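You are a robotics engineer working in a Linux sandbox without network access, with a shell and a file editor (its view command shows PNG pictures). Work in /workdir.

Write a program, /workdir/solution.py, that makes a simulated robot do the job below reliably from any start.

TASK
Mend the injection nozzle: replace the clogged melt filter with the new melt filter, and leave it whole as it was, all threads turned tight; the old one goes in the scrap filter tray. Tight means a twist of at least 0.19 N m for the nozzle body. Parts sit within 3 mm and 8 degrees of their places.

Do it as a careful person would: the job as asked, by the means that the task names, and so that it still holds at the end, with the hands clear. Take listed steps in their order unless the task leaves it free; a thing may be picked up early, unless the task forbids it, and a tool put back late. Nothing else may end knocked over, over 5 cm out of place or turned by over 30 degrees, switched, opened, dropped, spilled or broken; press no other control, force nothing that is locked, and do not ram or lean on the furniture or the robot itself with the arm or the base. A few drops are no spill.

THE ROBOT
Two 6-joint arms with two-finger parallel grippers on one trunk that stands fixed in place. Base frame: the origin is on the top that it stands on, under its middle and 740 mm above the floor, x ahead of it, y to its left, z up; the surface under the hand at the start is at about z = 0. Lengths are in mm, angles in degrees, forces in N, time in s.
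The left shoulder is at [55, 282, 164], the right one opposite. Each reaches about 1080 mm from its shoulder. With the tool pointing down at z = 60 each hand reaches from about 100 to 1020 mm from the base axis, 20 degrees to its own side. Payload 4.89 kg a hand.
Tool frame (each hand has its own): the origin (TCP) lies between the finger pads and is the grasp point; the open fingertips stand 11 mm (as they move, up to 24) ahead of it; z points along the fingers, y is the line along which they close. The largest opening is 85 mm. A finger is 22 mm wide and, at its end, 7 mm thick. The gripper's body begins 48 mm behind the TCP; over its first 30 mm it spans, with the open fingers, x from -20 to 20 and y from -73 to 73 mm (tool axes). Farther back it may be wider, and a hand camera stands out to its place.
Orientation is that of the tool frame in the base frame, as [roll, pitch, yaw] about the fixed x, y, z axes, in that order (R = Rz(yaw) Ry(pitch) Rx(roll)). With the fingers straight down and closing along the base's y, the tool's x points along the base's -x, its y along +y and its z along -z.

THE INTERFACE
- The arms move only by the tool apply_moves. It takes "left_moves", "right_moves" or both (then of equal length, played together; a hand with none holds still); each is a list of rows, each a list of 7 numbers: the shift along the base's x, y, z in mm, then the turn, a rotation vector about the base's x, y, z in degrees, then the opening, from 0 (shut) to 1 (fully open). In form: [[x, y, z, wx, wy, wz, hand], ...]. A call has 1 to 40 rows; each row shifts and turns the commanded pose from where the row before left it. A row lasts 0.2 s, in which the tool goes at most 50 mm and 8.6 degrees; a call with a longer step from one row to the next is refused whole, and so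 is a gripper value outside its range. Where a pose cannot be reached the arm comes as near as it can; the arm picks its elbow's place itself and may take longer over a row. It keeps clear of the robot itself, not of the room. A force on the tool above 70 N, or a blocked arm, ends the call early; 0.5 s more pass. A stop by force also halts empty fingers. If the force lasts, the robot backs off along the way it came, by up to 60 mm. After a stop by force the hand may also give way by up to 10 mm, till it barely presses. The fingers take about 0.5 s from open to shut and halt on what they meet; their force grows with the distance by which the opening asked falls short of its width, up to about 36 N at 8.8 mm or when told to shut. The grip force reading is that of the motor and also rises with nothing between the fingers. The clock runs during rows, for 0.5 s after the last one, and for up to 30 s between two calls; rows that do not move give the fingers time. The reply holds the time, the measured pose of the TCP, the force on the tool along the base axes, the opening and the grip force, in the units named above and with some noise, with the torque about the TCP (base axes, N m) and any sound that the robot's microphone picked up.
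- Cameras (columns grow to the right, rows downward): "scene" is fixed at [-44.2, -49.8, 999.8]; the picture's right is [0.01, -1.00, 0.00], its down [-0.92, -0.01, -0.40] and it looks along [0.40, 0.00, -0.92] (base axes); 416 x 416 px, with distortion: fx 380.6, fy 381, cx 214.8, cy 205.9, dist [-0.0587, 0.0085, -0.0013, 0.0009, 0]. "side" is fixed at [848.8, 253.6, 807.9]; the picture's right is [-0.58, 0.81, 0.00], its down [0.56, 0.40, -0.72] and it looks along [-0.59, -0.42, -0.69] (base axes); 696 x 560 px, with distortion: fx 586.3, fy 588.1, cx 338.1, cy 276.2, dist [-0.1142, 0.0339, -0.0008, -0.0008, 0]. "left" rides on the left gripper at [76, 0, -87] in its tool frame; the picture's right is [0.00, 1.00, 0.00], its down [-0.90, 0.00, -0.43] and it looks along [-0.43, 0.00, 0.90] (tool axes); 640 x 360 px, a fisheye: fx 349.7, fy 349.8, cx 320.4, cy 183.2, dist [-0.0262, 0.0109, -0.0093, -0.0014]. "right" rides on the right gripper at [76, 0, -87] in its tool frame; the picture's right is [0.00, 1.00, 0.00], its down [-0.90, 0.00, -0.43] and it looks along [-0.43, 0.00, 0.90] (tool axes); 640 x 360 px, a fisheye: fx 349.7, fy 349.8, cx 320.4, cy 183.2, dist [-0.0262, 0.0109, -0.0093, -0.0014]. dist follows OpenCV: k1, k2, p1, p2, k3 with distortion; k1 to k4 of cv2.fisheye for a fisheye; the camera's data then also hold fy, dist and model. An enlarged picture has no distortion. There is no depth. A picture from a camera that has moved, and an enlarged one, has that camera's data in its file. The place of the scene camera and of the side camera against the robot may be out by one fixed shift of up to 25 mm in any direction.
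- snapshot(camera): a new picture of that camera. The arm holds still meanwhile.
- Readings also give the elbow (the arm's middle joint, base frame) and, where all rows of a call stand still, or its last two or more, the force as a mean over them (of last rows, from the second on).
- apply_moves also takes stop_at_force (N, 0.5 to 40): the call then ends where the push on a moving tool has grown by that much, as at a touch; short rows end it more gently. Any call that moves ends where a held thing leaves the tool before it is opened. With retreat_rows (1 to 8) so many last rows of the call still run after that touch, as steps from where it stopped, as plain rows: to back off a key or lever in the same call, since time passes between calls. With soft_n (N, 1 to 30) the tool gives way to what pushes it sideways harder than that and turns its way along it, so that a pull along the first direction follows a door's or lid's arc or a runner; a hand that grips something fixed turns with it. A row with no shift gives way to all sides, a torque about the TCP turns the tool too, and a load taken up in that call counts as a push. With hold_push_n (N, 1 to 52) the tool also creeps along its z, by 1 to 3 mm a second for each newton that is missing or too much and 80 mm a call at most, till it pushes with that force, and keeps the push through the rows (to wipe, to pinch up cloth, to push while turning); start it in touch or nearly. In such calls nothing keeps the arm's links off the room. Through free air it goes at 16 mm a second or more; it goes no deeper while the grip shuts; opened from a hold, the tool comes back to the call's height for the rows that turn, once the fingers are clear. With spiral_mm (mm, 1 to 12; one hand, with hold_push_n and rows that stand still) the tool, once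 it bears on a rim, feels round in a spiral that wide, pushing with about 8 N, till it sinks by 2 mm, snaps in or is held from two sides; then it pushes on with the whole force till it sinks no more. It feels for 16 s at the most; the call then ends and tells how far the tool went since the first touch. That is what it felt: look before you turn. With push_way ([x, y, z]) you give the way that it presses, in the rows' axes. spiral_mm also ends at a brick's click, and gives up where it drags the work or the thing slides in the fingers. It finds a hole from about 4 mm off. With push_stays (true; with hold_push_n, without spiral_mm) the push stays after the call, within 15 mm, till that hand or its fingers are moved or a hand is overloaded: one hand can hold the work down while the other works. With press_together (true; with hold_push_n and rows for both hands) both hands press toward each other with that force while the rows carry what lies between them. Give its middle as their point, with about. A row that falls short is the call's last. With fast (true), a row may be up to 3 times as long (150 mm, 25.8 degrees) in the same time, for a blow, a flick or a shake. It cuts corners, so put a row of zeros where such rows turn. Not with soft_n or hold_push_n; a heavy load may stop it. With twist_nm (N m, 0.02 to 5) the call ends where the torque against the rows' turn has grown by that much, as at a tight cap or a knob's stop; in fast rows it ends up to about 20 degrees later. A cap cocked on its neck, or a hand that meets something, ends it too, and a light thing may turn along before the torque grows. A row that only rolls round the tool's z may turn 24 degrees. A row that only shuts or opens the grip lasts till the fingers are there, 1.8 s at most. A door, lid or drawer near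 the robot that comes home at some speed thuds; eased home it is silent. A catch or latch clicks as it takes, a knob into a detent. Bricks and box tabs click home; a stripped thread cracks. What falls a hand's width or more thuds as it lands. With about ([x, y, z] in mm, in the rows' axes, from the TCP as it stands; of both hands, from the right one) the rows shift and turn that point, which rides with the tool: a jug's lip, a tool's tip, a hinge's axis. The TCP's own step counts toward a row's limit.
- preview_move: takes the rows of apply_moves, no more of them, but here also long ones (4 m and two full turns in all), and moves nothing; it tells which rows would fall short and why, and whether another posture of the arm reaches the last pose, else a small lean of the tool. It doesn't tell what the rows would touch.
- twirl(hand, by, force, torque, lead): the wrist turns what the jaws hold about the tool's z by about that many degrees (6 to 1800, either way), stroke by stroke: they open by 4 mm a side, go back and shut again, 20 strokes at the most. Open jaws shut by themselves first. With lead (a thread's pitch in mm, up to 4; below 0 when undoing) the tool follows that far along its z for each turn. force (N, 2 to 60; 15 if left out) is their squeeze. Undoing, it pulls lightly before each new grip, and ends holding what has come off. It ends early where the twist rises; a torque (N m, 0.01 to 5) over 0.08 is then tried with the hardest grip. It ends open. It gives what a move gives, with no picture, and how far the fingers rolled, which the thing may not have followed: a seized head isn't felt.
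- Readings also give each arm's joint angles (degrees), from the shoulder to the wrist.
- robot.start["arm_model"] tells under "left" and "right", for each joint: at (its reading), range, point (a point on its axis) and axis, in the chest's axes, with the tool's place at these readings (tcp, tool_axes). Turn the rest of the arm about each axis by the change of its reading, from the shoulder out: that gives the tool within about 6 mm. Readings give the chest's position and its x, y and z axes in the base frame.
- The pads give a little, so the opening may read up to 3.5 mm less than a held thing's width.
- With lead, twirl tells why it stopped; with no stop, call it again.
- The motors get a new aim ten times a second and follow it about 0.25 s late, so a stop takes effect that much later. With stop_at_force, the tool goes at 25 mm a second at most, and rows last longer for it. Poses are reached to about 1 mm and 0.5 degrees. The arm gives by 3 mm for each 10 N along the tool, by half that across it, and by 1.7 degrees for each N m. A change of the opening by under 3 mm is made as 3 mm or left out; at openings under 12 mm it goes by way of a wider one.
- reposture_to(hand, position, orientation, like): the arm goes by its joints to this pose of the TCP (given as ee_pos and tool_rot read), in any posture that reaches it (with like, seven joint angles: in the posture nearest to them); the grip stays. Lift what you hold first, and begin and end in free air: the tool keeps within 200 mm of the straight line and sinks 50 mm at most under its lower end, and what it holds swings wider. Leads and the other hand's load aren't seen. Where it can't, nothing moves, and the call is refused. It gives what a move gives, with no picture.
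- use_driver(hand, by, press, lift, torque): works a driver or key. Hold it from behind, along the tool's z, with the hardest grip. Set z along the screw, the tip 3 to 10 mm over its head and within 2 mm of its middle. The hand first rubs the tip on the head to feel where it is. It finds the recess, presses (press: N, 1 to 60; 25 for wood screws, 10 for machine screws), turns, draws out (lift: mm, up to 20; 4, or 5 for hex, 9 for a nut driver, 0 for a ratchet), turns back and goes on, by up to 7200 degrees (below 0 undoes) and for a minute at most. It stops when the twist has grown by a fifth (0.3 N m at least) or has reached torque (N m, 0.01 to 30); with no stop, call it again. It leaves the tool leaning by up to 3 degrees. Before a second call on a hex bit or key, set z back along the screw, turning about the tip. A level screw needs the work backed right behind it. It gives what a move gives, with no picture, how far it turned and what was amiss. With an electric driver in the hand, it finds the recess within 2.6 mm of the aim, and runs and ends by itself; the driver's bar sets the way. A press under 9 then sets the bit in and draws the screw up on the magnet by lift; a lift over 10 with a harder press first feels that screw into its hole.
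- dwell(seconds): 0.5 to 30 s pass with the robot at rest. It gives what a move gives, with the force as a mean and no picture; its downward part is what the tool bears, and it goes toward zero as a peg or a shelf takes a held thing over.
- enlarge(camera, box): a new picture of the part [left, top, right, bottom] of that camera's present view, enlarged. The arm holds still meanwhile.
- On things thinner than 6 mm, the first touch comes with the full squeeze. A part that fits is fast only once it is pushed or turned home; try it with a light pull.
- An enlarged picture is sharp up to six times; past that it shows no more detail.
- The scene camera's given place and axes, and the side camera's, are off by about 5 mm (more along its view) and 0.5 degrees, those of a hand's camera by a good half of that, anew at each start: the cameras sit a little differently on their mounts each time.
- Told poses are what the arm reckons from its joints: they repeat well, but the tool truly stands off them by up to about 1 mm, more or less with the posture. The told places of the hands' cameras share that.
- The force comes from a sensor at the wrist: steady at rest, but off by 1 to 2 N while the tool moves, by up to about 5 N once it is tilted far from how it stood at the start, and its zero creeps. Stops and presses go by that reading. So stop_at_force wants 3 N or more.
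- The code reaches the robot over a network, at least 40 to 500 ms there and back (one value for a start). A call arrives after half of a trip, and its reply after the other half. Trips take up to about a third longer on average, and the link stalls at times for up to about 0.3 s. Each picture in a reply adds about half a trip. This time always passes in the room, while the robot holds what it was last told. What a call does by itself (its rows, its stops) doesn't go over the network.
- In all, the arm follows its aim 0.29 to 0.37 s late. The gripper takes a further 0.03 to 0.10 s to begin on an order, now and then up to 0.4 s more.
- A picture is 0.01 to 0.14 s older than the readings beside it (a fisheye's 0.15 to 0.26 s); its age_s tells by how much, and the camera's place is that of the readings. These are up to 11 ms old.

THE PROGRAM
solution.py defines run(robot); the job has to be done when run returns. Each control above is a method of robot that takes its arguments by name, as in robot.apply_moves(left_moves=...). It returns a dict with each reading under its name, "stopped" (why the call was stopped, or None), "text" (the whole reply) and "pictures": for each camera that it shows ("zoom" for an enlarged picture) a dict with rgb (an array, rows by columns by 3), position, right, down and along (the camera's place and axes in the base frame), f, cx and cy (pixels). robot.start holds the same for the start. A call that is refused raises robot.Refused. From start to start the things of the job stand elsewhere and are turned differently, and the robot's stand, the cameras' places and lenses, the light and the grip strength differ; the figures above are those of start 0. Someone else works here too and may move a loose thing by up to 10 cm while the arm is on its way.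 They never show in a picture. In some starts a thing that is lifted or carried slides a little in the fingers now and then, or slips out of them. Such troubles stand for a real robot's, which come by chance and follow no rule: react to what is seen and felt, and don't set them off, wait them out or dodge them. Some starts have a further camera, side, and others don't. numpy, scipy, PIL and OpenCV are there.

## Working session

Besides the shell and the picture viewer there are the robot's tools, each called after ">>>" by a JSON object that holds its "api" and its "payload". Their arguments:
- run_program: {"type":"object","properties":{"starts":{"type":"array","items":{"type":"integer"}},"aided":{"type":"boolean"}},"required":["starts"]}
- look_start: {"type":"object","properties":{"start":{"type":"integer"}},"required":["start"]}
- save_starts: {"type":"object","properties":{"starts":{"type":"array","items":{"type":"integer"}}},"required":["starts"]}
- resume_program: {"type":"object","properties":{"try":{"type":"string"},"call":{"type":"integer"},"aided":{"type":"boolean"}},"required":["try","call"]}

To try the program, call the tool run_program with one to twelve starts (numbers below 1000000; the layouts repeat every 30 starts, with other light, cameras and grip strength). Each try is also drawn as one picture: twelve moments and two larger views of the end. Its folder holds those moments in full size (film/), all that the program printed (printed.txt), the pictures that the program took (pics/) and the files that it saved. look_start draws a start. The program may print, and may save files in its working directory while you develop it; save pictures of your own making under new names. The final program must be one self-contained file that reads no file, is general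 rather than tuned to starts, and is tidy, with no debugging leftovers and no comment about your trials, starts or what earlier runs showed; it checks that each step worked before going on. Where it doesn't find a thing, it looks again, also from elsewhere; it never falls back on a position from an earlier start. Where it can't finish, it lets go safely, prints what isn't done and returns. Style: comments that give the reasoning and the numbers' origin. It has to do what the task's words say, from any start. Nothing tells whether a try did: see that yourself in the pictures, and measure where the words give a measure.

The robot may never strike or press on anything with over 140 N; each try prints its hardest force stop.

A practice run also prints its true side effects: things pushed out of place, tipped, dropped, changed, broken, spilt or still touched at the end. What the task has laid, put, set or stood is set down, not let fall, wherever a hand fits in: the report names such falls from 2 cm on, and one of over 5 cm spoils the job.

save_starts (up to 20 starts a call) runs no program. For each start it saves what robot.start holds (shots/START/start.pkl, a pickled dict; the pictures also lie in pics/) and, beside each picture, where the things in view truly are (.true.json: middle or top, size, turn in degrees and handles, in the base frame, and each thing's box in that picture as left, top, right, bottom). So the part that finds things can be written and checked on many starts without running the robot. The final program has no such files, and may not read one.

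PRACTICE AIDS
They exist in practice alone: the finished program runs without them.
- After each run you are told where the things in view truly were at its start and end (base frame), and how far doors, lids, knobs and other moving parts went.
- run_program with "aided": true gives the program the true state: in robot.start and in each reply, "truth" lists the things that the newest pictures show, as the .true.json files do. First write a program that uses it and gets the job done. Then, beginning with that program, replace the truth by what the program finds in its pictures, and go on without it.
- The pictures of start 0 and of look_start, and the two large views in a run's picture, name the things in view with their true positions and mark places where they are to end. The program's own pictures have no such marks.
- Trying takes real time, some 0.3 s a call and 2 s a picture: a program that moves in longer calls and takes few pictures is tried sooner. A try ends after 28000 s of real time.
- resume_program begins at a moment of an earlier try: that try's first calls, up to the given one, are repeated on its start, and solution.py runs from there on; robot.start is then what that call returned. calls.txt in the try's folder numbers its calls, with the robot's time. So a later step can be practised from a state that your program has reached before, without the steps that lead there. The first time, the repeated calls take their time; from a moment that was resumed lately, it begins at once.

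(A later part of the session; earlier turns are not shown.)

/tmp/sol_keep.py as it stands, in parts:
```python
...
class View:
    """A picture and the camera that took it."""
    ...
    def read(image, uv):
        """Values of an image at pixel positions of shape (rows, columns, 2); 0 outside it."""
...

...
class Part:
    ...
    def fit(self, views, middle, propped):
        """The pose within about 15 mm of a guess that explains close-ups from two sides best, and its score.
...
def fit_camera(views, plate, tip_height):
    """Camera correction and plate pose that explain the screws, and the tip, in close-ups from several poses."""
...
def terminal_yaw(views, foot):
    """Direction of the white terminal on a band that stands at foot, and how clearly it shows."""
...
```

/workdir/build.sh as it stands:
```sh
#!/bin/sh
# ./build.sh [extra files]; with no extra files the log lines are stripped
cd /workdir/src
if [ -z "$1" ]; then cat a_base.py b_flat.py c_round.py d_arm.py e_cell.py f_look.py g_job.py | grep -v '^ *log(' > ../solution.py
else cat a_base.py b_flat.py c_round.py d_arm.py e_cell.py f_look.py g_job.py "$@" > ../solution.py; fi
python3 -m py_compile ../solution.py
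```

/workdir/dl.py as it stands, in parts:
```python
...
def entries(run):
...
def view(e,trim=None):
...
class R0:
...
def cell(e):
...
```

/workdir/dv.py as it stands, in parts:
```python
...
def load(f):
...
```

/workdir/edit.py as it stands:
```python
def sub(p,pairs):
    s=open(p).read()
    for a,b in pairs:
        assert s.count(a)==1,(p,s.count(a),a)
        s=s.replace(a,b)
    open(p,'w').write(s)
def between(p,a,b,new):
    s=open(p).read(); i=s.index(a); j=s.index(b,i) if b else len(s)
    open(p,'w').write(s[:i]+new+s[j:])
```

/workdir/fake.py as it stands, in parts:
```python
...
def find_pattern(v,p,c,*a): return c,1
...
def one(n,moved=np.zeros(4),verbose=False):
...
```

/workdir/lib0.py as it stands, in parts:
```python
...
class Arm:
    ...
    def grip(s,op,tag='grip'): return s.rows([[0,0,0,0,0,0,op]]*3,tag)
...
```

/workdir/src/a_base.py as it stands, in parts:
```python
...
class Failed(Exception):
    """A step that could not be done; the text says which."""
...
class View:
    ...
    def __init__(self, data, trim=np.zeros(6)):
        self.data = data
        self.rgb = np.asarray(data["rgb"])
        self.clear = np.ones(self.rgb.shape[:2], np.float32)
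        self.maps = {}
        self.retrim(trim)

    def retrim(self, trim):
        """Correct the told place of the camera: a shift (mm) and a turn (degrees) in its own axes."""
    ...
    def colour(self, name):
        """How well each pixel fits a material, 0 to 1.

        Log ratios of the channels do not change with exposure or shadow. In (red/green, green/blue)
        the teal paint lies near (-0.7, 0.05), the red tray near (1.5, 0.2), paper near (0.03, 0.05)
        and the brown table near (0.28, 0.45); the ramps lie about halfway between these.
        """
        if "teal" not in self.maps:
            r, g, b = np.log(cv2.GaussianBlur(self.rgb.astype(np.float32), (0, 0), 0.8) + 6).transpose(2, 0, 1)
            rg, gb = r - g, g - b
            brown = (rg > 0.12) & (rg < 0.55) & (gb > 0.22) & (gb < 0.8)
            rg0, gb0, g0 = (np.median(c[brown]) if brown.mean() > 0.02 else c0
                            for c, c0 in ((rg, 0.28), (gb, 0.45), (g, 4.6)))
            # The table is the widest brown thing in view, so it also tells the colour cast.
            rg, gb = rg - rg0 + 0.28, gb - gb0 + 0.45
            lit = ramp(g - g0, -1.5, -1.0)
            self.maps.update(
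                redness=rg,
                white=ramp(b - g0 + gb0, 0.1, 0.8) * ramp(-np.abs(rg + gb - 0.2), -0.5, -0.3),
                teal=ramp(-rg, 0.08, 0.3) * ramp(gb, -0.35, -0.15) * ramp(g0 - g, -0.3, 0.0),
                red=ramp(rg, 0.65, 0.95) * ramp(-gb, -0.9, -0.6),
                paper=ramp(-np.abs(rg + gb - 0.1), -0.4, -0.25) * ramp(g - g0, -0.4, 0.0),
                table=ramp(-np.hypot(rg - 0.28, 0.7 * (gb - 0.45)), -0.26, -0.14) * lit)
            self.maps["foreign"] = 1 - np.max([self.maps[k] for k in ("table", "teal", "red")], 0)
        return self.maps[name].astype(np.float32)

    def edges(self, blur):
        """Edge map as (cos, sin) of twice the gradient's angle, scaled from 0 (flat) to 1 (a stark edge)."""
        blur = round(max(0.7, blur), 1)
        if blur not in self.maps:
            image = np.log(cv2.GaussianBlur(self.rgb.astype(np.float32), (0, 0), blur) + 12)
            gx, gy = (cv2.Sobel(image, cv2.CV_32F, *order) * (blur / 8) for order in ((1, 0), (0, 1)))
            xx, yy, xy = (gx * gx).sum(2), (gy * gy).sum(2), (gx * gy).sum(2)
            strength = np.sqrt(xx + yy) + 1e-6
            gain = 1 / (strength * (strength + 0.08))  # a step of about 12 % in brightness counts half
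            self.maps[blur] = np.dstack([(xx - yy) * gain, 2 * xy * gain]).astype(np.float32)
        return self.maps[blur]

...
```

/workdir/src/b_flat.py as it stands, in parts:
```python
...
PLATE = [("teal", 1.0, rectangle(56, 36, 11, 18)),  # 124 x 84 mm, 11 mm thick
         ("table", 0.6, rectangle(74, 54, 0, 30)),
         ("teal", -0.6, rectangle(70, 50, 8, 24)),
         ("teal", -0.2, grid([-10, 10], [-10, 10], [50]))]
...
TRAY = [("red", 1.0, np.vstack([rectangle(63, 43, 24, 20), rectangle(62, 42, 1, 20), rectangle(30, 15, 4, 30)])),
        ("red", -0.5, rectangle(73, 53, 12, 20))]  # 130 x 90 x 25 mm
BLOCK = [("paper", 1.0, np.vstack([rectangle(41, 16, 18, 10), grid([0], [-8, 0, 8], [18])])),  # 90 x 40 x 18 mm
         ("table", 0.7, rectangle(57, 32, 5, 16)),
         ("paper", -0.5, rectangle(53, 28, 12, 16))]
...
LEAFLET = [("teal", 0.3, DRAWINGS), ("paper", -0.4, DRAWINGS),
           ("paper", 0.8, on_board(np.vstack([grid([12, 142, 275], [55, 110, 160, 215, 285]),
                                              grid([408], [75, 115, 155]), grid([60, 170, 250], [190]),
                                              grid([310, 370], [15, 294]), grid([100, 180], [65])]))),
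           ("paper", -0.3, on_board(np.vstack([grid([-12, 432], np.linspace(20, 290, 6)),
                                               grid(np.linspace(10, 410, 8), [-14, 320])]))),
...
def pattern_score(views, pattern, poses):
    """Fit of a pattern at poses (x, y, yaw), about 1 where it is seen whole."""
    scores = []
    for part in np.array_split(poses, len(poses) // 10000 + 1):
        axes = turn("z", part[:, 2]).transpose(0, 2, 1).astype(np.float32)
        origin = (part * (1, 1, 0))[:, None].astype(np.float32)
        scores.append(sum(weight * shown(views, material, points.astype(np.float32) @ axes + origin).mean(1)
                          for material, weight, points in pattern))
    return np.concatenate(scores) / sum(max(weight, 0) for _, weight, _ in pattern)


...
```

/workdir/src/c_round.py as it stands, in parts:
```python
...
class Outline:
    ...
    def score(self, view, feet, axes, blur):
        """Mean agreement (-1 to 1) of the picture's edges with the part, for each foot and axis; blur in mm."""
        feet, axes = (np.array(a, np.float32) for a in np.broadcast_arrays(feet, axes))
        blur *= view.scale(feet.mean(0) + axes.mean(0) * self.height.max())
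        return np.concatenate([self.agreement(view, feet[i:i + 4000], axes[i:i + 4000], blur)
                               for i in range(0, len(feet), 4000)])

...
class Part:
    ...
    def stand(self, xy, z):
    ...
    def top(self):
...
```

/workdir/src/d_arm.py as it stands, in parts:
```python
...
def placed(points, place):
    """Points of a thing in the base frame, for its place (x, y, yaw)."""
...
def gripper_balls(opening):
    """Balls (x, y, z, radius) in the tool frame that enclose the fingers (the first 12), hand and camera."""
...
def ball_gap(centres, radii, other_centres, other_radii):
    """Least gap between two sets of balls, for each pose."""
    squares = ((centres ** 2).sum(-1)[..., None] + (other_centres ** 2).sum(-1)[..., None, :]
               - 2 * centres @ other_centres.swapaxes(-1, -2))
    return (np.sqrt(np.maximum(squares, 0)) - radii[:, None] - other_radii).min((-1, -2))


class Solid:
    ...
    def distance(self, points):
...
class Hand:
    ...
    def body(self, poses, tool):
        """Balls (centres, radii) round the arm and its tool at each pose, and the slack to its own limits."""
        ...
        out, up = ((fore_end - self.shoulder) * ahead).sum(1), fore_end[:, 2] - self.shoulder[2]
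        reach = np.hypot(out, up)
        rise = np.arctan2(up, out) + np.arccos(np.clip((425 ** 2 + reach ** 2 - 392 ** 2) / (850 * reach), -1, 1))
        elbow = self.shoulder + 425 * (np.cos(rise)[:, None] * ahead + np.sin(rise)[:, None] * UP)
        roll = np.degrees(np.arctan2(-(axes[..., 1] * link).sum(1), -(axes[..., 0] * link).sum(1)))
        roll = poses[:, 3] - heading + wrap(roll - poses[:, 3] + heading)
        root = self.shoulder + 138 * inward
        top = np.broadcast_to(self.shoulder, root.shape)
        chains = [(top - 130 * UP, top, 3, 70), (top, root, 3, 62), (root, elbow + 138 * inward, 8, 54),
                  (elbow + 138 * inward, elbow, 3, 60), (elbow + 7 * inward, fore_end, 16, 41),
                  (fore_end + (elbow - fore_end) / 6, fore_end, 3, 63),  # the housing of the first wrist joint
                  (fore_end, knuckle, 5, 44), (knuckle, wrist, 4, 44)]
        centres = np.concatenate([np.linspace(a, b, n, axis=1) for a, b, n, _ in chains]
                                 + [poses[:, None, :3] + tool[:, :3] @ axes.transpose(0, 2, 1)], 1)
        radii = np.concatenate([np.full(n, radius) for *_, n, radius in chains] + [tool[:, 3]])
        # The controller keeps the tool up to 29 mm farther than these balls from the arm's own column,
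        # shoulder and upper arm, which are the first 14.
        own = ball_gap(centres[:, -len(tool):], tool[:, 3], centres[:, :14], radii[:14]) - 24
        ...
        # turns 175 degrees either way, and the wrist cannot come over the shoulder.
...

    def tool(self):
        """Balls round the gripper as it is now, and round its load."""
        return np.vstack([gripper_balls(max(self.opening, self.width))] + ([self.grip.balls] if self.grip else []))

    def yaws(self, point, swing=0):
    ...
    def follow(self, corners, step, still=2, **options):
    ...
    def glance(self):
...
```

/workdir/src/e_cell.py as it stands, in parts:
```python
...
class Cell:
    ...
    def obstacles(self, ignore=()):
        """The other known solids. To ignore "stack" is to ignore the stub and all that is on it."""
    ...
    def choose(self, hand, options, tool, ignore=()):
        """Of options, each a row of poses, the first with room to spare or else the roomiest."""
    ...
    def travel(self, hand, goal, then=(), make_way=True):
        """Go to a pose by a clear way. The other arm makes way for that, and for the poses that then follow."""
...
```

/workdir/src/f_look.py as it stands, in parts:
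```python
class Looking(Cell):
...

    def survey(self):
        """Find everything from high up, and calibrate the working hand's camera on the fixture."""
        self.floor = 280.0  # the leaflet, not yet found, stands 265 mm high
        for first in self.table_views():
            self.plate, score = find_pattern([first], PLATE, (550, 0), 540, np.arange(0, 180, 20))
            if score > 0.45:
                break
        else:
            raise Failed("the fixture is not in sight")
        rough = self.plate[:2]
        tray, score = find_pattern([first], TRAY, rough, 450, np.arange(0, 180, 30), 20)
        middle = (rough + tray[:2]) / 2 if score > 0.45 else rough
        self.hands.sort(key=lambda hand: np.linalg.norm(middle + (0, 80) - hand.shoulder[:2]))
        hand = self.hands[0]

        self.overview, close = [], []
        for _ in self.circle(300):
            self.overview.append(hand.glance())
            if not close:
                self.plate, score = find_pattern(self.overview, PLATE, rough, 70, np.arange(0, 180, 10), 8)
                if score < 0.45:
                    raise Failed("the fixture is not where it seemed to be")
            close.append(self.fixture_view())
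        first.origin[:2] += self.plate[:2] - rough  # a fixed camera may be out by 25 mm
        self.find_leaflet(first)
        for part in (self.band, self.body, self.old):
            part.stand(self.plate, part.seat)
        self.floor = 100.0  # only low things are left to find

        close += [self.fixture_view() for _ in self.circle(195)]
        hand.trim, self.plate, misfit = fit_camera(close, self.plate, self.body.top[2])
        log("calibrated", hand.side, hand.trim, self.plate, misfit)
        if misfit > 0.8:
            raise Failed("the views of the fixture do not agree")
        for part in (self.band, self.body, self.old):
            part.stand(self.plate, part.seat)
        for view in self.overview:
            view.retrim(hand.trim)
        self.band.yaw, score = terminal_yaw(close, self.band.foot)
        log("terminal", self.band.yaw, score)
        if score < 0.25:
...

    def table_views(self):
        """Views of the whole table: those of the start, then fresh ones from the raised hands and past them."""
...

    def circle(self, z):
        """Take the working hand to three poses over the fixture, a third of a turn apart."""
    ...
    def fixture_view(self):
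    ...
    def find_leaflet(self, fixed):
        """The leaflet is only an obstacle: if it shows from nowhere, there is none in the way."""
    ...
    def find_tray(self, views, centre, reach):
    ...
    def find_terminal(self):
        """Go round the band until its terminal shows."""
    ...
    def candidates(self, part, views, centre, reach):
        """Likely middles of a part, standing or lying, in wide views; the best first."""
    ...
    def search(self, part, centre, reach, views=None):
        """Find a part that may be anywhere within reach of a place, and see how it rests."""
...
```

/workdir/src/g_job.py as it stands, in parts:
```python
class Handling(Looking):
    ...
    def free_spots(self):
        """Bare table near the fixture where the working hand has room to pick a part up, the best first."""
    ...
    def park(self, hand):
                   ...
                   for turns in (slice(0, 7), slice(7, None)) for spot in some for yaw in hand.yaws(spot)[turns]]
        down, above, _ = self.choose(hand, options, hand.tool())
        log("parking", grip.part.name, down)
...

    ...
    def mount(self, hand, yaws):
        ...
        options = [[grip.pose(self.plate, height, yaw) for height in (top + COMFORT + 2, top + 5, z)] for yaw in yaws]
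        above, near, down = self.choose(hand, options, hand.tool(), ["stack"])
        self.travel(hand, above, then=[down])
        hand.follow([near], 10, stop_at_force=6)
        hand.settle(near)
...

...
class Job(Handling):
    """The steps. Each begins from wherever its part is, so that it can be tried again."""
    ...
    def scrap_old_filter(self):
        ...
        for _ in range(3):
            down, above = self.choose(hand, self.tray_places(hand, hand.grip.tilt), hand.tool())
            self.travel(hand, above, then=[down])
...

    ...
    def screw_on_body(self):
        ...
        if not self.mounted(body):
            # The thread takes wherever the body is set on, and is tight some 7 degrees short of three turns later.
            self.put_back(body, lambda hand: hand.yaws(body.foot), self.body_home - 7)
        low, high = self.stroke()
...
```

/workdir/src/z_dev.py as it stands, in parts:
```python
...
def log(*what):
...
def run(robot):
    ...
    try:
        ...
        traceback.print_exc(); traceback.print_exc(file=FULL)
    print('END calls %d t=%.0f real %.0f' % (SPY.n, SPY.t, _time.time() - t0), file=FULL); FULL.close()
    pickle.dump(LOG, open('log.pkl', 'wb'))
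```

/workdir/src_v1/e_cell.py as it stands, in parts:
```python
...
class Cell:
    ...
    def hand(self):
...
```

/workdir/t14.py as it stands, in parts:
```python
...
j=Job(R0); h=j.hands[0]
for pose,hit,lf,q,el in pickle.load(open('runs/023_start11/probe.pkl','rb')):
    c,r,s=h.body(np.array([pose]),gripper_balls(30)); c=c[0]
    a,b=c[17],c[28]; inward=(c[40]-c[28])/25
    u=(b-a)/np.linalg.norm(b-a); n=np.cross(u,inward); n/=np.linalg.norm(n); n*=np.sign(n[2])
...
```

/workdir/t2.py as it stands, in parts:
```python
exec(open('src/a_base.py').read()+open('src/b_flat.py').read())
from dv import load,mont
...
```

```bash
cd /workdir && grep -n "leaflet" runs/025_start*/log.txt | cut -c1-140; sed -n '/STEP scrap/,/STEP fit/p' runs/025_start5/log.txt | cut -c1-190; sed -n '/STEP scrap/,/STEP fit/p' runs/025_start15/log.txt | cut -c1-190;  sed -n '/STEP scrap/,/STEP fit/p' runs/025_start41/log.txt | cut -c1-190
```

```text
runs/025_start0/log.txt:5:#12 t=16 leaflet [ 475.  -110.5  262.5] 0.96   TRUE [468.0, -115.0, 133.0] yaw -96.0 tilt 0
runs/025_start12/log.txt:5:#12 t=17 leaflet [475.5 283.5 101.2] 0.74   TRUE [474.0, 278.0, 133.0] yaw 102.0 tilt 0
runs/025_start13/log.txt:5:#12 t=20 leaflet [682. 104.  85.] 0.89   TRUE [681.0, 102.0, 133.0] yaw 84.0 tilt 0
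runs/025_start14/log.txt:5:#12 t=15 leaflet [477.   12.5 288.8] 0.91   TRUE [474.0, 15.0, 133.0] yaw -70.0 tilt 0
runs/025_start15/log.txt:5:#12 t=15 leaflet [666.3 130.2  93.8] 0.91   TRUE [669.0, 132.0, 133.0] yaw 93.0 tilt 0
runs/025_start16/log.txt:5:#12 t=14 leaflet [ 542.  -143.5  280. ] 0.86   TRUE [534.0, -149.0, 133.0] yaw -79.0 tilt 0
runs/025_start17/log.txt:5:#12 t=17 leaflet [515.5 155.  278.8] 0.87   TRUE [517.0, 146.0, 133.0] yaw -80.0 tilt 0
runs/025_start19/log.txt:5:#12 t=13 leaflet [559.5 -18.  285. ] 0.92   TRUE [558.0, -15.0, 133.0] yaw -74.0 tilt 0
runs/025_start20/log.txt:5:#12 t=16 leaflet [578.5 -99.  273.8] 0.79   TRUE [572.0, -104.0, 133.0] yaw -83.0 tilt 0
runs/025_start21/log.txt:5:#12 t=14 leaflet [607.  -64.5 252.5] 0.87   TRUE [608.0, -60.0, 133.0] yaw -107.0 tilt 0
runs/025_start41/log.txt:5:#12 t=15 leaflet [573. 280.  75.] 0.92   TRUE [582.0, 279.0, 133.0] yaw 76.0 tilt 0
runs/025_start5/log.txt:5:#12 t=16 leaflet [624.5 148.  110. ] 0.87   TRUE [626.0, 151.0, 133.0] yaw 110.0 tilt 0
#76 t=216 STEP scrap_old_filter
#77 t=220 travel left [857.5 244.2 131.9  83.1  50. ] room 12.00 need 11.00 tries 0 wait 0 start 12.00
#80 t=223 measured clogged filter [850.9 187.9  42. ] 0.54 off [ 0.1 -0.9  0. ] sight [-0.1 -0.5]   TRUE [850.0, 190.0, 65.0] yaw 90.0 tilt 0
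#84 t=232 took clogged filter 17.60 [-0.3 -0.   0.1 -0.2  0.2] [-2.2 -1.7 -1.2]
#85 t=234 lifted clogged filter [-2.2 -1.6 -2.9] 17.60 None
#85 t=234 travel left [974.9  68.6  92.  121.8  50.2] room 11.29 need 11.00 tries 0 wait 0 start 12.00
#88 t=238 tray [995.8  21.2 112.5] 0.48 known [988.3  36.2 112.5] 0.46   TRUE [988.0, 38.0, 4.0] yaw 112.0 tilt None
   #90 apply_moves ['the left forearm leant on something, up to 7 N']
#90 t=244 lowered clogged filter -0.30 [975.3  68.5  46.8 121.7  50.1] [ 0.2 -1.8  0.1] 17.60 True
#93 t=249 measured clogged filter [976.   66.8   4. ] 0.65 off [ 0.8 -1.9  0. ] sight [ 0.  -0.1]   TRUE [975.0, 70.0, 27.0] yaw 130.0 tilt 0
#93 t=249 STEP fit_new_filter
#77 t=171 STEP scrap_old_filter
#78 t=176 travel left [856.8 200.6 156.9  53.2  10. ] room 12.00 need 11.00 tries 0 wait 0 start 12.00
#81 t=179 measured clogged filter [849.1 190.1  42. ] 0.52 off [ 0.  -0.4  0. ] sight [0.2 0.2]   TRUE [850.0, 190.0, 65.0] yaw 90.0 tilt 0
#84 t=186 took clogged filter 17.60 [ 0.8 -0.1  0.6 -0.1 -0.3] [ 1.  -0.1  0.3]
#85 t=188 lifted clogged filter [ 0.1  0.8 -1.4] 17.60 None
#85 t=188 travel left [849.4 -18.1  92.  114.5   9.7] room 11.81 need 11.00 tries 0 wait 0 start 12.00
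#88 t=192 tray [869.1 -52.   93.8] 0.74 known [866.6 -52.   93.8] 0.67   TRUE [869.0, -53.0, 4.0] yaw 94.0 tilt None
#90 t=198 lowered clogged filter -0.10 [849.  -18.4  47.5 114.2   9.8] [0.  0.6 0.1] 17.60 True
#93 t=203 measured clogged filter [845.4 -18.3   4. ] 0.67 off [-3.8  0.4  0. ] sight [-0.2  0.3]   TRUE [846.0, -19.0, 27.0] yaw 152.0 tilt 0
#93 t=203 STEP fit_new_filter
#75 t=196 STEP scrap_old_filter
#76 t=201 travel left [864.4 223.9 148.2  68.2  30. ] room 12.00 need 11.00 tries 0 wait 0 start 12.00
#79 t=204 measured clogged filter [849.9 189.2  42. ] 0.68 off [-0.9 -0.8  0. ] sight [-0.  -0.1]   TRUE [850.0, 190.0, 65.0] yaw 90.0 tilt 0
#82 t=211 took clogged filter 18.00 [-0.2  0.2  0.2  0.   0. ] [ 0.6 -0.1  0.5]
#83 t=213 lifted clogged filter [ 1.2 -0.6 -1.3] 18.00 None
#83 t=213 travel left [936.7   8.9  92.  147.8  30. ] room 6.95 need 5.95 tries 0 wait 0 start 12.00
#86 t=218 tray [958.3 -22.5 101.2] 0.70 known [958.3 -22.5 101.2] 0.70   TRUE [958.0, -23.0, 4.0] yaw 100.0 tilt None
#88 t=223 lowered clogged filter 0.00 [935.9   9.   47.2 147.7  30.2] [-0.2  0.1  1.2] 18.00 True
#91 t=228 measured clogged filter [937.9   8.8   4. ] 0.71 off [1.8 0.  0. ] sight [ 0.1 -0.1]   TRUE [937.0, 9.0, 27.0] yaw 169.0 tilt 0
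#91 t=228 STEP fit_new_filter
```

```bash
cd /workdir && cat > t11.py <<'E'
from dl import *
j=Job(R0); h=j.hands[0]
P=np.array([(975.3,68.5,46.8,121.7,50.1),(974.9,68.6,47,121.8,50.2),(974.9,68.6,56,121.8,50.2)])
tool=gripper_balls(18)
c,r,s=h.body(P,tool)
names=['col']*3+['sh']*3+['upper']*8+['elb']*3+['fore']*16+['bulge']*3+['w1']*5+['w2']*4+['tool']*len(tool)
for lf in ((624.5,148,110),(626,151,110)):
    j.leaflet=np.array(lf,float)
    so=j.obstacles()[2]
    d=so.distance(c)-r
    for k in (0,2):
        print(lf,[(g,round(min(d[k,i] for i,n in enumerate(names) if n==g),1)) for g in ('fore','bulge','w1','w2','tool')], d[k].argmin(), (c[k,d[k].argmin()]-so.centre)@so.axes, s[k])
E
python3 t11.py
```

```text
(624.5, 148, 110) [('fore', np.float64(14.6)), ('bulge', np.float64(98.6)), ('w1', np.float64(104.1)), ('w2', np.float64(104.1)), ('tool', np.float64(147.9))] 15 [223.71  15.07 224.26] 33.607600048773975
(624.5, 148, 110) [('fore', np.float64(16.4)), ('bulge', np.float64(101.9)), ('w1', np.float64(107.9)), ('w2', np.float64(107.9)), ('tool', np.float64(152.1))] 20 [252.36 -46.72 155.67] 33.4508505853494
(626, 151, 110) [('fore', np.float64(11.5)), ('bulge', np.float64(96.5)), ('w1', np.float64(101.9)), ('w2', np.float64(101.9)), ('tool', np.float64(145.8))] 20 [249.22 -43.01 150.69] 33.607600048773975
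(626, 151, 110) [('fore', np.float64(13.3)), ('bulge', np.float64(99.8)), ('w1', np.float64(105.8)), ('w2', np.float64(105.8)), ('tool', np.float64(150.0))] 20 [250.05 -44.61 156.89] 33.4508505853494
```

```bash
cd /workdir && python3 - <<'E'
s=open('resume.txt').read()
s=s.replace("((690, 450, 0), (650, 450, 0), (600, 450, 0), (630, 250, 0), (850, 300, 20), (560, 440, 0), (700, 440, 25), (440, 250, 0))","((1030, 290, 50), (1070, 290, 50), (1110, 290, 50), (1140, 290, 50), (1100, 120, 50), (1120, 400, 50))")
s=s.replace("[:5]) < 25","[:5]) < 38").replace("+ 165","+ 150")
open('resume.txt','w').write(s)
E
cat resume.txt | sed -n 8,14p; ./build.sh z_dev.py z_res.py
```

```text
        c, r, s = h.body(np.array([pose]), h.tool())
        e = Solid(placed(on_board([(210, 152)])[0], lf), (210, 1, 152), axes=turn('z', lf[2]) @ turn('x', -30))
        d = e.distance(c[0]) - r
        return d[17:33].min(), d[33:36].min(), d[36:41].min(), d[41:45].min(), d[45:].min(), d.argmin()
    for x, y, tilt in ((1030, 290, 50), (1070, 290, 50), (1110, 290, 50), (1140, 290, 50), (1100, 120, 50), (1120, 400, 50)):
        lf = leaf(); job.leaflet = lf
        pose = h.unwound([x, y, 200, 0, 0]); pose[3] = h.heading(pose) + 150; pose[4] = tilt
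```

>>> {"api": "resume_program", "payload": {"try": "020_start11", "call": 27, "aided": true}}

```text
start 11: the program ran to its end; ended at 137 s after 62 calls; force stops 0; side effects: none; picture: runs/026_start11/film.png
truly, at the start (base frame, mm): new melt filter middle [930.0, 169.0, 23.0], turned -81.0 degrees; heater band middle [853.0, 190.0, 78.0], turned 90.0 degrees; nozzle body middle [850.0, 190.0, 85.0], turned 90.0 degrees; scrap top [958.0, -23.0, 4.0], turned 100.0 degrees; nozzle leaflet middle [582.0, 279.0, 133.0], turned 76.0 degrees; parts bin middle [500.0, -330.0, 60.0], turned 91.0 degrees; brass bush middle [574.0, -290.0, 15.0], turned 0.0 degrees; brass bush middle [576.0, -329.0, 15.0], turned 0.0 degrees; brass bush middle [524.0, -372.0, 15.0], turned 0.0 degrees
truly, at the end (base frame, mm): new melt filter middle [930.0, 169.0, 23.0], turned -81.0 degrees; heater band middle [853.0, 190.0, 78.0], turned 90.0 degrees; nozzle body middle [850.0, 190.0, 85.0], turned 90.0 degrees; scrap top [958.0, -23.0, 4.0], turned 100.0 degrees; filter block middle [860.0, 390.0, 9.0], turned 90.0 degrees; scrap filter tray middle [958.0, -23.0, 13.0], turned 100.0 degrees; parts bin middle [500.0, -330.0, 60.0], turned 91.0 degrees; brass bush middle [574.0, -290.0, 15.0], turned 0.0 degrees; brass bush middle [576.0, -329.0, 15.0], turned 0.0 degrees; brass bush middle [524.0, -372.0, 15.0], turned 0.0 degrees
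```

```bash
cd /workdir && grep -v "travel\|apply_moves" runs/026_start11/log.txt | cut -c1-220; sed -i 's/023_start11/026_start11/; s/a,b=c\[17\],c\[28\]; inward=(c\[40\]-c\[28\])\/25/a,b=c[17],c[32]; inward=(c[40]-c[36])\/127/' t14.py; python3 t14.py
```

```text
PROBE 1030 290 50 [1030.1  289.7  126.6  150.2   50.2] True [0.7 0.  1.2] [ -2.1  49.8 108.4 138.2 248.3  24. ] [582. 279.  76.] ['the left forearm leant on something, up to 6 N']
PROBE 1070 290 50 [1070.2  289.6  152.9  150.1   50.2] True [0.8 0.6 1.1] [ -0.6  90.  156.7 185.1 295.2  23. ] [582. 279.  76.] ['the left forearm leant on something, up to 7 N']
fail there is no clear way for the left arm
fail there is no clear way for the left arm
fail there is no clear way for the left arm
fail there is no clear way for the left arm
END calls 89 t=136 real 79
True [1030.1  126.6   50.2] lat -50: t 241 along -194 below 32 | lat 0: t 188 along -212 below 40 | lat 50: t 134 along -229 below 48 | lat 127: t 52 along -256 below 60 | elbow err [ 1.28 -6.89 -0.18] slope 24
True [1070.2  152.9   50.2] lat -50: t 238 along -231 below 35 | lat 0: t 185 along -249 below 40 | lat 50: t 131 along -268 below 44 | lat 127: t 49 along -295 below 52 | elbow err [ 0.6  -7.01 -0.2 ] slope 15
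```

```bash
cd /workdir && python3 - <<'E'
from edit import *
sub('src/d_arm.py',[('''(elbow + 138 * inward, elbow, 3, 60), (elbow + 7 * inward, fore_end, 16, 41),
                  (fore_end + (elbow - fore_end) / 6, fore_end, 3, 63),  # the housing of the first wrist joint
''','''(elbow + 138 * inward, elbow, 3, 72), (elbow + 7 * inward, fore_end, 16, 41),
                  (elbow, elbow + housing, 3, 68), (fore_end - housing, fore_end, 3, 63),
'''),
('''        chains = [''','''        housing = (fore_end - elbow) / 6  # at both its joints the forearm is much thicker than between them
        chains = ['''),
('''    def tool(self):
        """Balls round the gripper as it is now, and round its load."""
        return np.vstack([gripper_balls(max(self.opening, self.width))] + ([self.grip.balls] if self.grip else []))
''','''    def tool(self, wider=0):
        """Balls round the gripper, as it is now or opened wider, and round its load."""
        balls = gripper_balls(max(self.opening, self.width) + wider)
        return np.vstack([balls, self.grip.balls]) if self.grip else balls
''')])
sub('src/g_job.py',[('''down, above, _ = self.choose(hand, options, hand.tool())''','''down, above, _ = self.choose(hand, options, hand.tool(20))'''),
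('''self.choose(hand, options, hand.tool(), ["stack"])
        self.travel(hand, above, then=[down])
        hand.follow([near]''','''self.choose(hand, options, hand.tool(20), ["stack"])
        self.travel(hand, above, then=[down])
        hand.follow([near]'''),
('hand.grip.tilt), hand.tool())','hand.grip.tilt), hand.tool(20))'),
('some 7 degrees','some 6 degrees'),('self.body_home - 7','self.body_home - 6')])
E
(timeout 400 python3 -c "
import fake
for n in (7,5,13,25,29): fake.one(n)" > /tmp/f0.txt 2>&1 &) ; timeout 400 python3 -c "
import fake
for n in (11,15,12,14,18): fake.one(n)" > /tmp/f1.txt 2>&1; sleep 5; cat /tmp/f0.txt /tmp/f1.txt | cut -c1-220
cat > t15.py <<'E'
from dl import *
import tracemalloc,resource,time
print('base rss',resource.getrusage(0).ru_maxrss//1024)
es=entries('runs/025_start0'); S=pickle.load(open('runs/025_start0/states.pkl','rb'))
def T(name,f):
    tracemalloc.start(); t=time.time(); r=f(); print(name,'peak MB',tracemalloc.get_traced_memory()[1]>>20,'held',tracemalloc.get_traced_memory()[0]>>20,'%.1fs'%(time.time()-t),'rss',resource.getrusage(0).ru_maxrss//1024); tracemalloc.stop(); return r
ov=[view(e) for e in es if e['name']=='snapshot'][:3]
e=[e for e in es if 'inspect' in e['by']][0]; j=cell(e); j.overview=ov
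first=View(R0.start['pictures']['scene'])
T('plate',lambda:find_pattern([first], PLATE, (550, 0), 540, np.arange(0, 180, 20)))
T('leaf',lambda:find_pattern(ov+[first], LEAFLET, j.plate, 420, np.arange(0, 360, 10), 20))
close=[view(e) for e in es if 'fixture_view' in e['by']]; print(close[0].rgb.shape)
T('fitcam',lambda:fit_camera(close,j.plate,130))
T('terminal',lambda:terminal_yaw(close,j.band.foot))
T('block',lambda:find_pattern(ov, BLOCK, j.plate, 340, np.arange(0, 180, 20), 10))
c=T('cand',lambda:j.candidates(j.new,ov,placed([0,0,0],j.plate),340))
vs=[view(e) for e in es if 'inspect' in e['by']][:2]
T('fit',lambda:j.new.fit(vs,c[0][:3],True))
T('fit',lambda:j.new.fit(vs,c[0][:3],False))
T('spots',lambda:j.free_spots())
E
python3 t15.py
```

```text
7  ok left rows 1021 cpu 16 min room 9 max tries 20 waits 0 tilts [0, 0, 50, 10, 0, 0] []
5  ok left rows 1070 cpu 18 min room 9 max tries 27 waits 2 tilts [0, 0, 40, 0, 0, 0] []
13  ok left rows 993 cpu 16 min room 9 max tries 14 waits 0 tilts [0, 0, 50, 10, 0, 0] []
25  ok left rows 991 cpu 14 min room 9 max tries 19 waits 1 tilts [0, 0, 0, 20, 0, 0] []
29  ok left rows 1016 cpu 14 min room 9 max tries 25 waits 2 tilts [0, 0, 0, 0, 0, 0] []
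11  ok left rows 1045 cpu 17 min room 9 max tries 20 waits 1 tilts [0, 0, 30, 10, 0, 0] []
15  ok left rows 986 cpu 15 min room 9 max tries 14 waits 0 tilts [0, 0, 10, 0, 0, 0] []
12  ok left rows 1027 cpu 14 min room 9 max tries 20 waits 0 tilts [0, 0, 0, 0, 0, 0] []
14  ok left rows 996 cpu 15 min room 9 max tries 20 waits 1 tilts [0, 0, 0, 0, 0, 0] []
18  ok left rows 1008 cpu 16 min room 9 max tries 64 waits 1 tilts [0, 0, 0, 0, 0, 0] []
base rss 96
plate peak MB 19 held 4 0.4s rss 129
leaf peak MB 43 held 18 1.4s rss 161
(640, 640, 3)
fitcam peak MB 158 held 109 1.6s rss 333
terminal peak MB 1 held 0 0.0s rss 333
block peak MB 22 held 0 0.5s rss 333
cand peak MB 75 held 14 2.5s rss 355
fit peak MB 332 held 262 10.3s rss 644
fit peak MB 91 held 22 3.2s rss 665
spots peak MB 126 held 0 0.6s rss 790
```

```bash
cd /workdir && python3 - <<'E'
from edit import *
sub('src/a_base.py',[('''        blur = round(max(0.7, blur), 1)
        if blur not in self.maps:
''','''        blur = 0.7 * 1.15 ** round(math.log(max(blur / 0.7, 1), 1.15))
        if blur not in self.edge_maps:
            self.edge_maps = dict(list(self.edge_maps.items())[-4:])  # they are large, so few are kept
'''),
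('''            self.maps[blur] = np.dstack''','''            self.edge_maps[blur] = np.dstack'''),
('''        return self.maps[blur]''','''        return self.edge_maps[blur]'''),
('''        self.maps = {}
''','''        self.maps, self.edge_maps = {}, {}
'''),
('''        return self.maps[name].astype(np.float32)''','''        return self.maps[name].astype(np.float32, copy=False)'''),
('''if "teal" not in self.maps:''','''if not self.maps:''')])
sub('src/d_arm.py',[('''    squares = ((centres''','''    centres, radii, other_centres, other_radii = map(np.float32, (centres, radii, other_centres, other_radii))
    squares = ((centres''')])
sub('src/c_round.py',[('feet[i:i + 4000], axes[i:i + 4000], blur)','feet[i:i + 1000], axes[i:i + 1000], blur)'),('len(feet), 4000)','len(feet), 1000)')])
sub('src/b_flat.py',[('len(poses) // 10000','len(poses) // 5000')])
between('src/f_look.py','    def survey(self):','    def table_views','''    def survey(self):
        """Find everything. The hands stay high until the tall things are known."""
        self.floor = 280.0  # the leaflet stands 265 mm high
        self.find_fixture(self.first_sight())
        found, score = find_pattern(self.overview, BLOCK, self.plate, 340, np.arange(0, 180, 20), 10)
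        self.block = found if score > 0.6 else None
        self.find_tray(self.overview, self.plate, 450)
        self.search(self.new, placed([0, 0, 0], self.plate), 340, self.overview)

    def first_sight(self):
        """Place the fixture roughly and choose the working hand; returns the view that showed it."""
        for view in self.table_views():
            self.plate, score = find_pattern([view], PLATE, (550, 0), 540, np.arange(0, 180, 20))
            if score > 0.45:
                tray, score = find_pattern([view], TRAY, self.plate, 450, np.arange(0, 180, 30), 20)
                middle = (self.plate + tray if score > 0.45 else 2 * self.plate)[:2] / 2
                # The hand nearer to fixture and tray works; the left one, if there is little between them.
                self.hands.sort(key=lambda hand: np.linalg.norm(middle + (0, 80) - hand.shoulder[:2]))
                return view
        raise Failed("the fixture is not in sight")

    def find_fixture(self, first):
        """Look at the fixture from two heights, which gives its place, the hand camera's error and an overview."""
        hand, rough = self.hands[0], self.plate[:2]
        self.overview, close = [], []
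        for _ in self.circle(300):
            self.overview.append(hand.glance())
            if not close:
                self.plate, score = find_pattern(self.overview, PLATE, rough, 70, np.arange(0, 180, 10), 8)
                if score < 0.45:
                    raise Failed("the fixture is not where it seemed to be")
            close.append(self.fixture_view())
        first.origin[:2] += self.plate[:2] - rough  # a fixed camera may be out by 25 mm
        self.find_leaflet(first)
        for part in (self.band, self.body, self.old):
            part.stand(self.plate, part.seat)
        self.floor = 100.0  # only low things are left to find

        close += [self.fixture_view() for _ in self.circle(195)]
        hand.trim, self.plate, misfit = fit_camera(close, self.plate, self.body.top[2])
        log("calibrated", hand.side, hand.trim, self.plate, misfit)
        if misfit > 0.8:
            raise Failed("the views of the fixture do not agree")
        for part in (self.band, self.body, self.old):
            part.stand(self.plate, part.seat)
        for view in self.overview:
            view.retrim(hand.trim)
        self.band.yaw, score = terminal_yaw(close, self.band.foot)
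        log("terminal", self.band.yaw, score)
        if score < 0.25:
            self.find_terminal()

''')
sub('src/z_dev.py',[("print('END calls %d t=%.0f real %.0f' % (SPY.n, SPY.t, _time.time() - t0)","print('END calls %d t=%.0f real %.0f cpu %.0f MB %d' % (SPY.n, SPY.t, _time.time() - t0, _time.process_time(), __import__('resource').getrusage(0).ru_maxrss // 1024)")])
E
python3 t15.py; python3 t10.py runs/025_start0 runs/025_start20 runs/025_start5 runs/017_start14 2>&1 | tail -20 | cut -c1-200
```

```text
base rss 96
plate peak MB 14 held 4 0.4s rss 123
leaf peak MB 31 held 18 1.6s rss 147
(640, 640, 3)
fitcam peak MB 128 held 103 1.4s rss 299
terminal peak MB 0 held 0 0.0s rss 299
block peak MB 12 held 0 0.5s rss 299
cand peak MB 41 held 12 2.6s rss 305
fit peak MB 89 held 53 9.4s rss 385
fit peak MB 64 held 31 3.4s rss 386
spots peak MB 65 held 0 0.3s rss 446
025_start0 24 new fi 0 [ 1.   0.5 -0.8] az 87 el 90 s 0.52 3.0s | [ 1.   0.5 -0.8] az 87 el 90 s 0.52 2.9s | [ 1.1  0.5 -1. ] az 87 el 90 s 0.50 7.7s
025_start0 172 heater 0 [ 4.1 -0.7 -1. ] az 18 el 90 s 0.49 2.6s | [ 4.2 -0.6 -0.3] az 18 el 90 s 0.50 2.5s | [ 4.1 -0.6 -1. ] az 18 el 90 s 0.49 6.2s
025_start20 24 new fi 0 [-0.1 -0.9 -1.1] az 55 el 90 s 0.50 3.2s | [-0.2 -0.6 -0.8] az 55 el 90 s 0.48 3.2s | [-0.2 -0.9 -1. ] az 55 el 90 s 0.49 8.6s
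025_start20 111 new fi 0 [ 0.  -0.8 -0.9] az 57 el 90 s 0.44 3.1s | [ 0.2 -0.6 -0.7] az 57 el 90 s 0.44 2.9s | [ 0.1 -0.5 -0.9] az 57 el 90 s 0.44 8.7s
025_start5 24 new fi 0 [ 1.2 -2.  -0.3] az 73 el 90 s 0.50 2.9s | [ 1.1 -2.  -0.2] az 73 el 90 s 0.51 3.1s | [ 1.2 -2.  -0.2] az 73 el 90 s 0.50 7.9s
025_start5 128 nozzle 0 [ 0.5 -0.9 -0.6] az -31 el 90 s 0.66 3.2s | [ 0.4 -1.  -0.6] az -31 el 90 s 0.67 3.2s | [ 0.5 -0.9 -0.5] az -31 el 90 s 0.65 8.2s
Traceback (most recent call last):
  File "/workdir/t10.py", line 14, in <module>
    for run,a,j,p,T,V,there in pairs(sys.argv[1:]):
                               ~~~~~^^^^^^^^^^^^^^
  File "/workdir/t10.py", line 5, in pairs
    E=[e for e in entries(run) if 'inspect' in e['by']]
                  ~~~~~~~^^^^^
  File "/workdir/dl.py", line 8, in entries
    L=pickle.load(open(run+'/log.pkl','rb'))
                  ~~~~^^^^^^^^^^^^^^^^^^^^^
FileNotFoundError: [Errno 2] No such file or directory: 'runs/017_start14/log.pkl'
```

```bash
cd /workdir && ./build.sh z_dev.py
```

```text
(no output)
```

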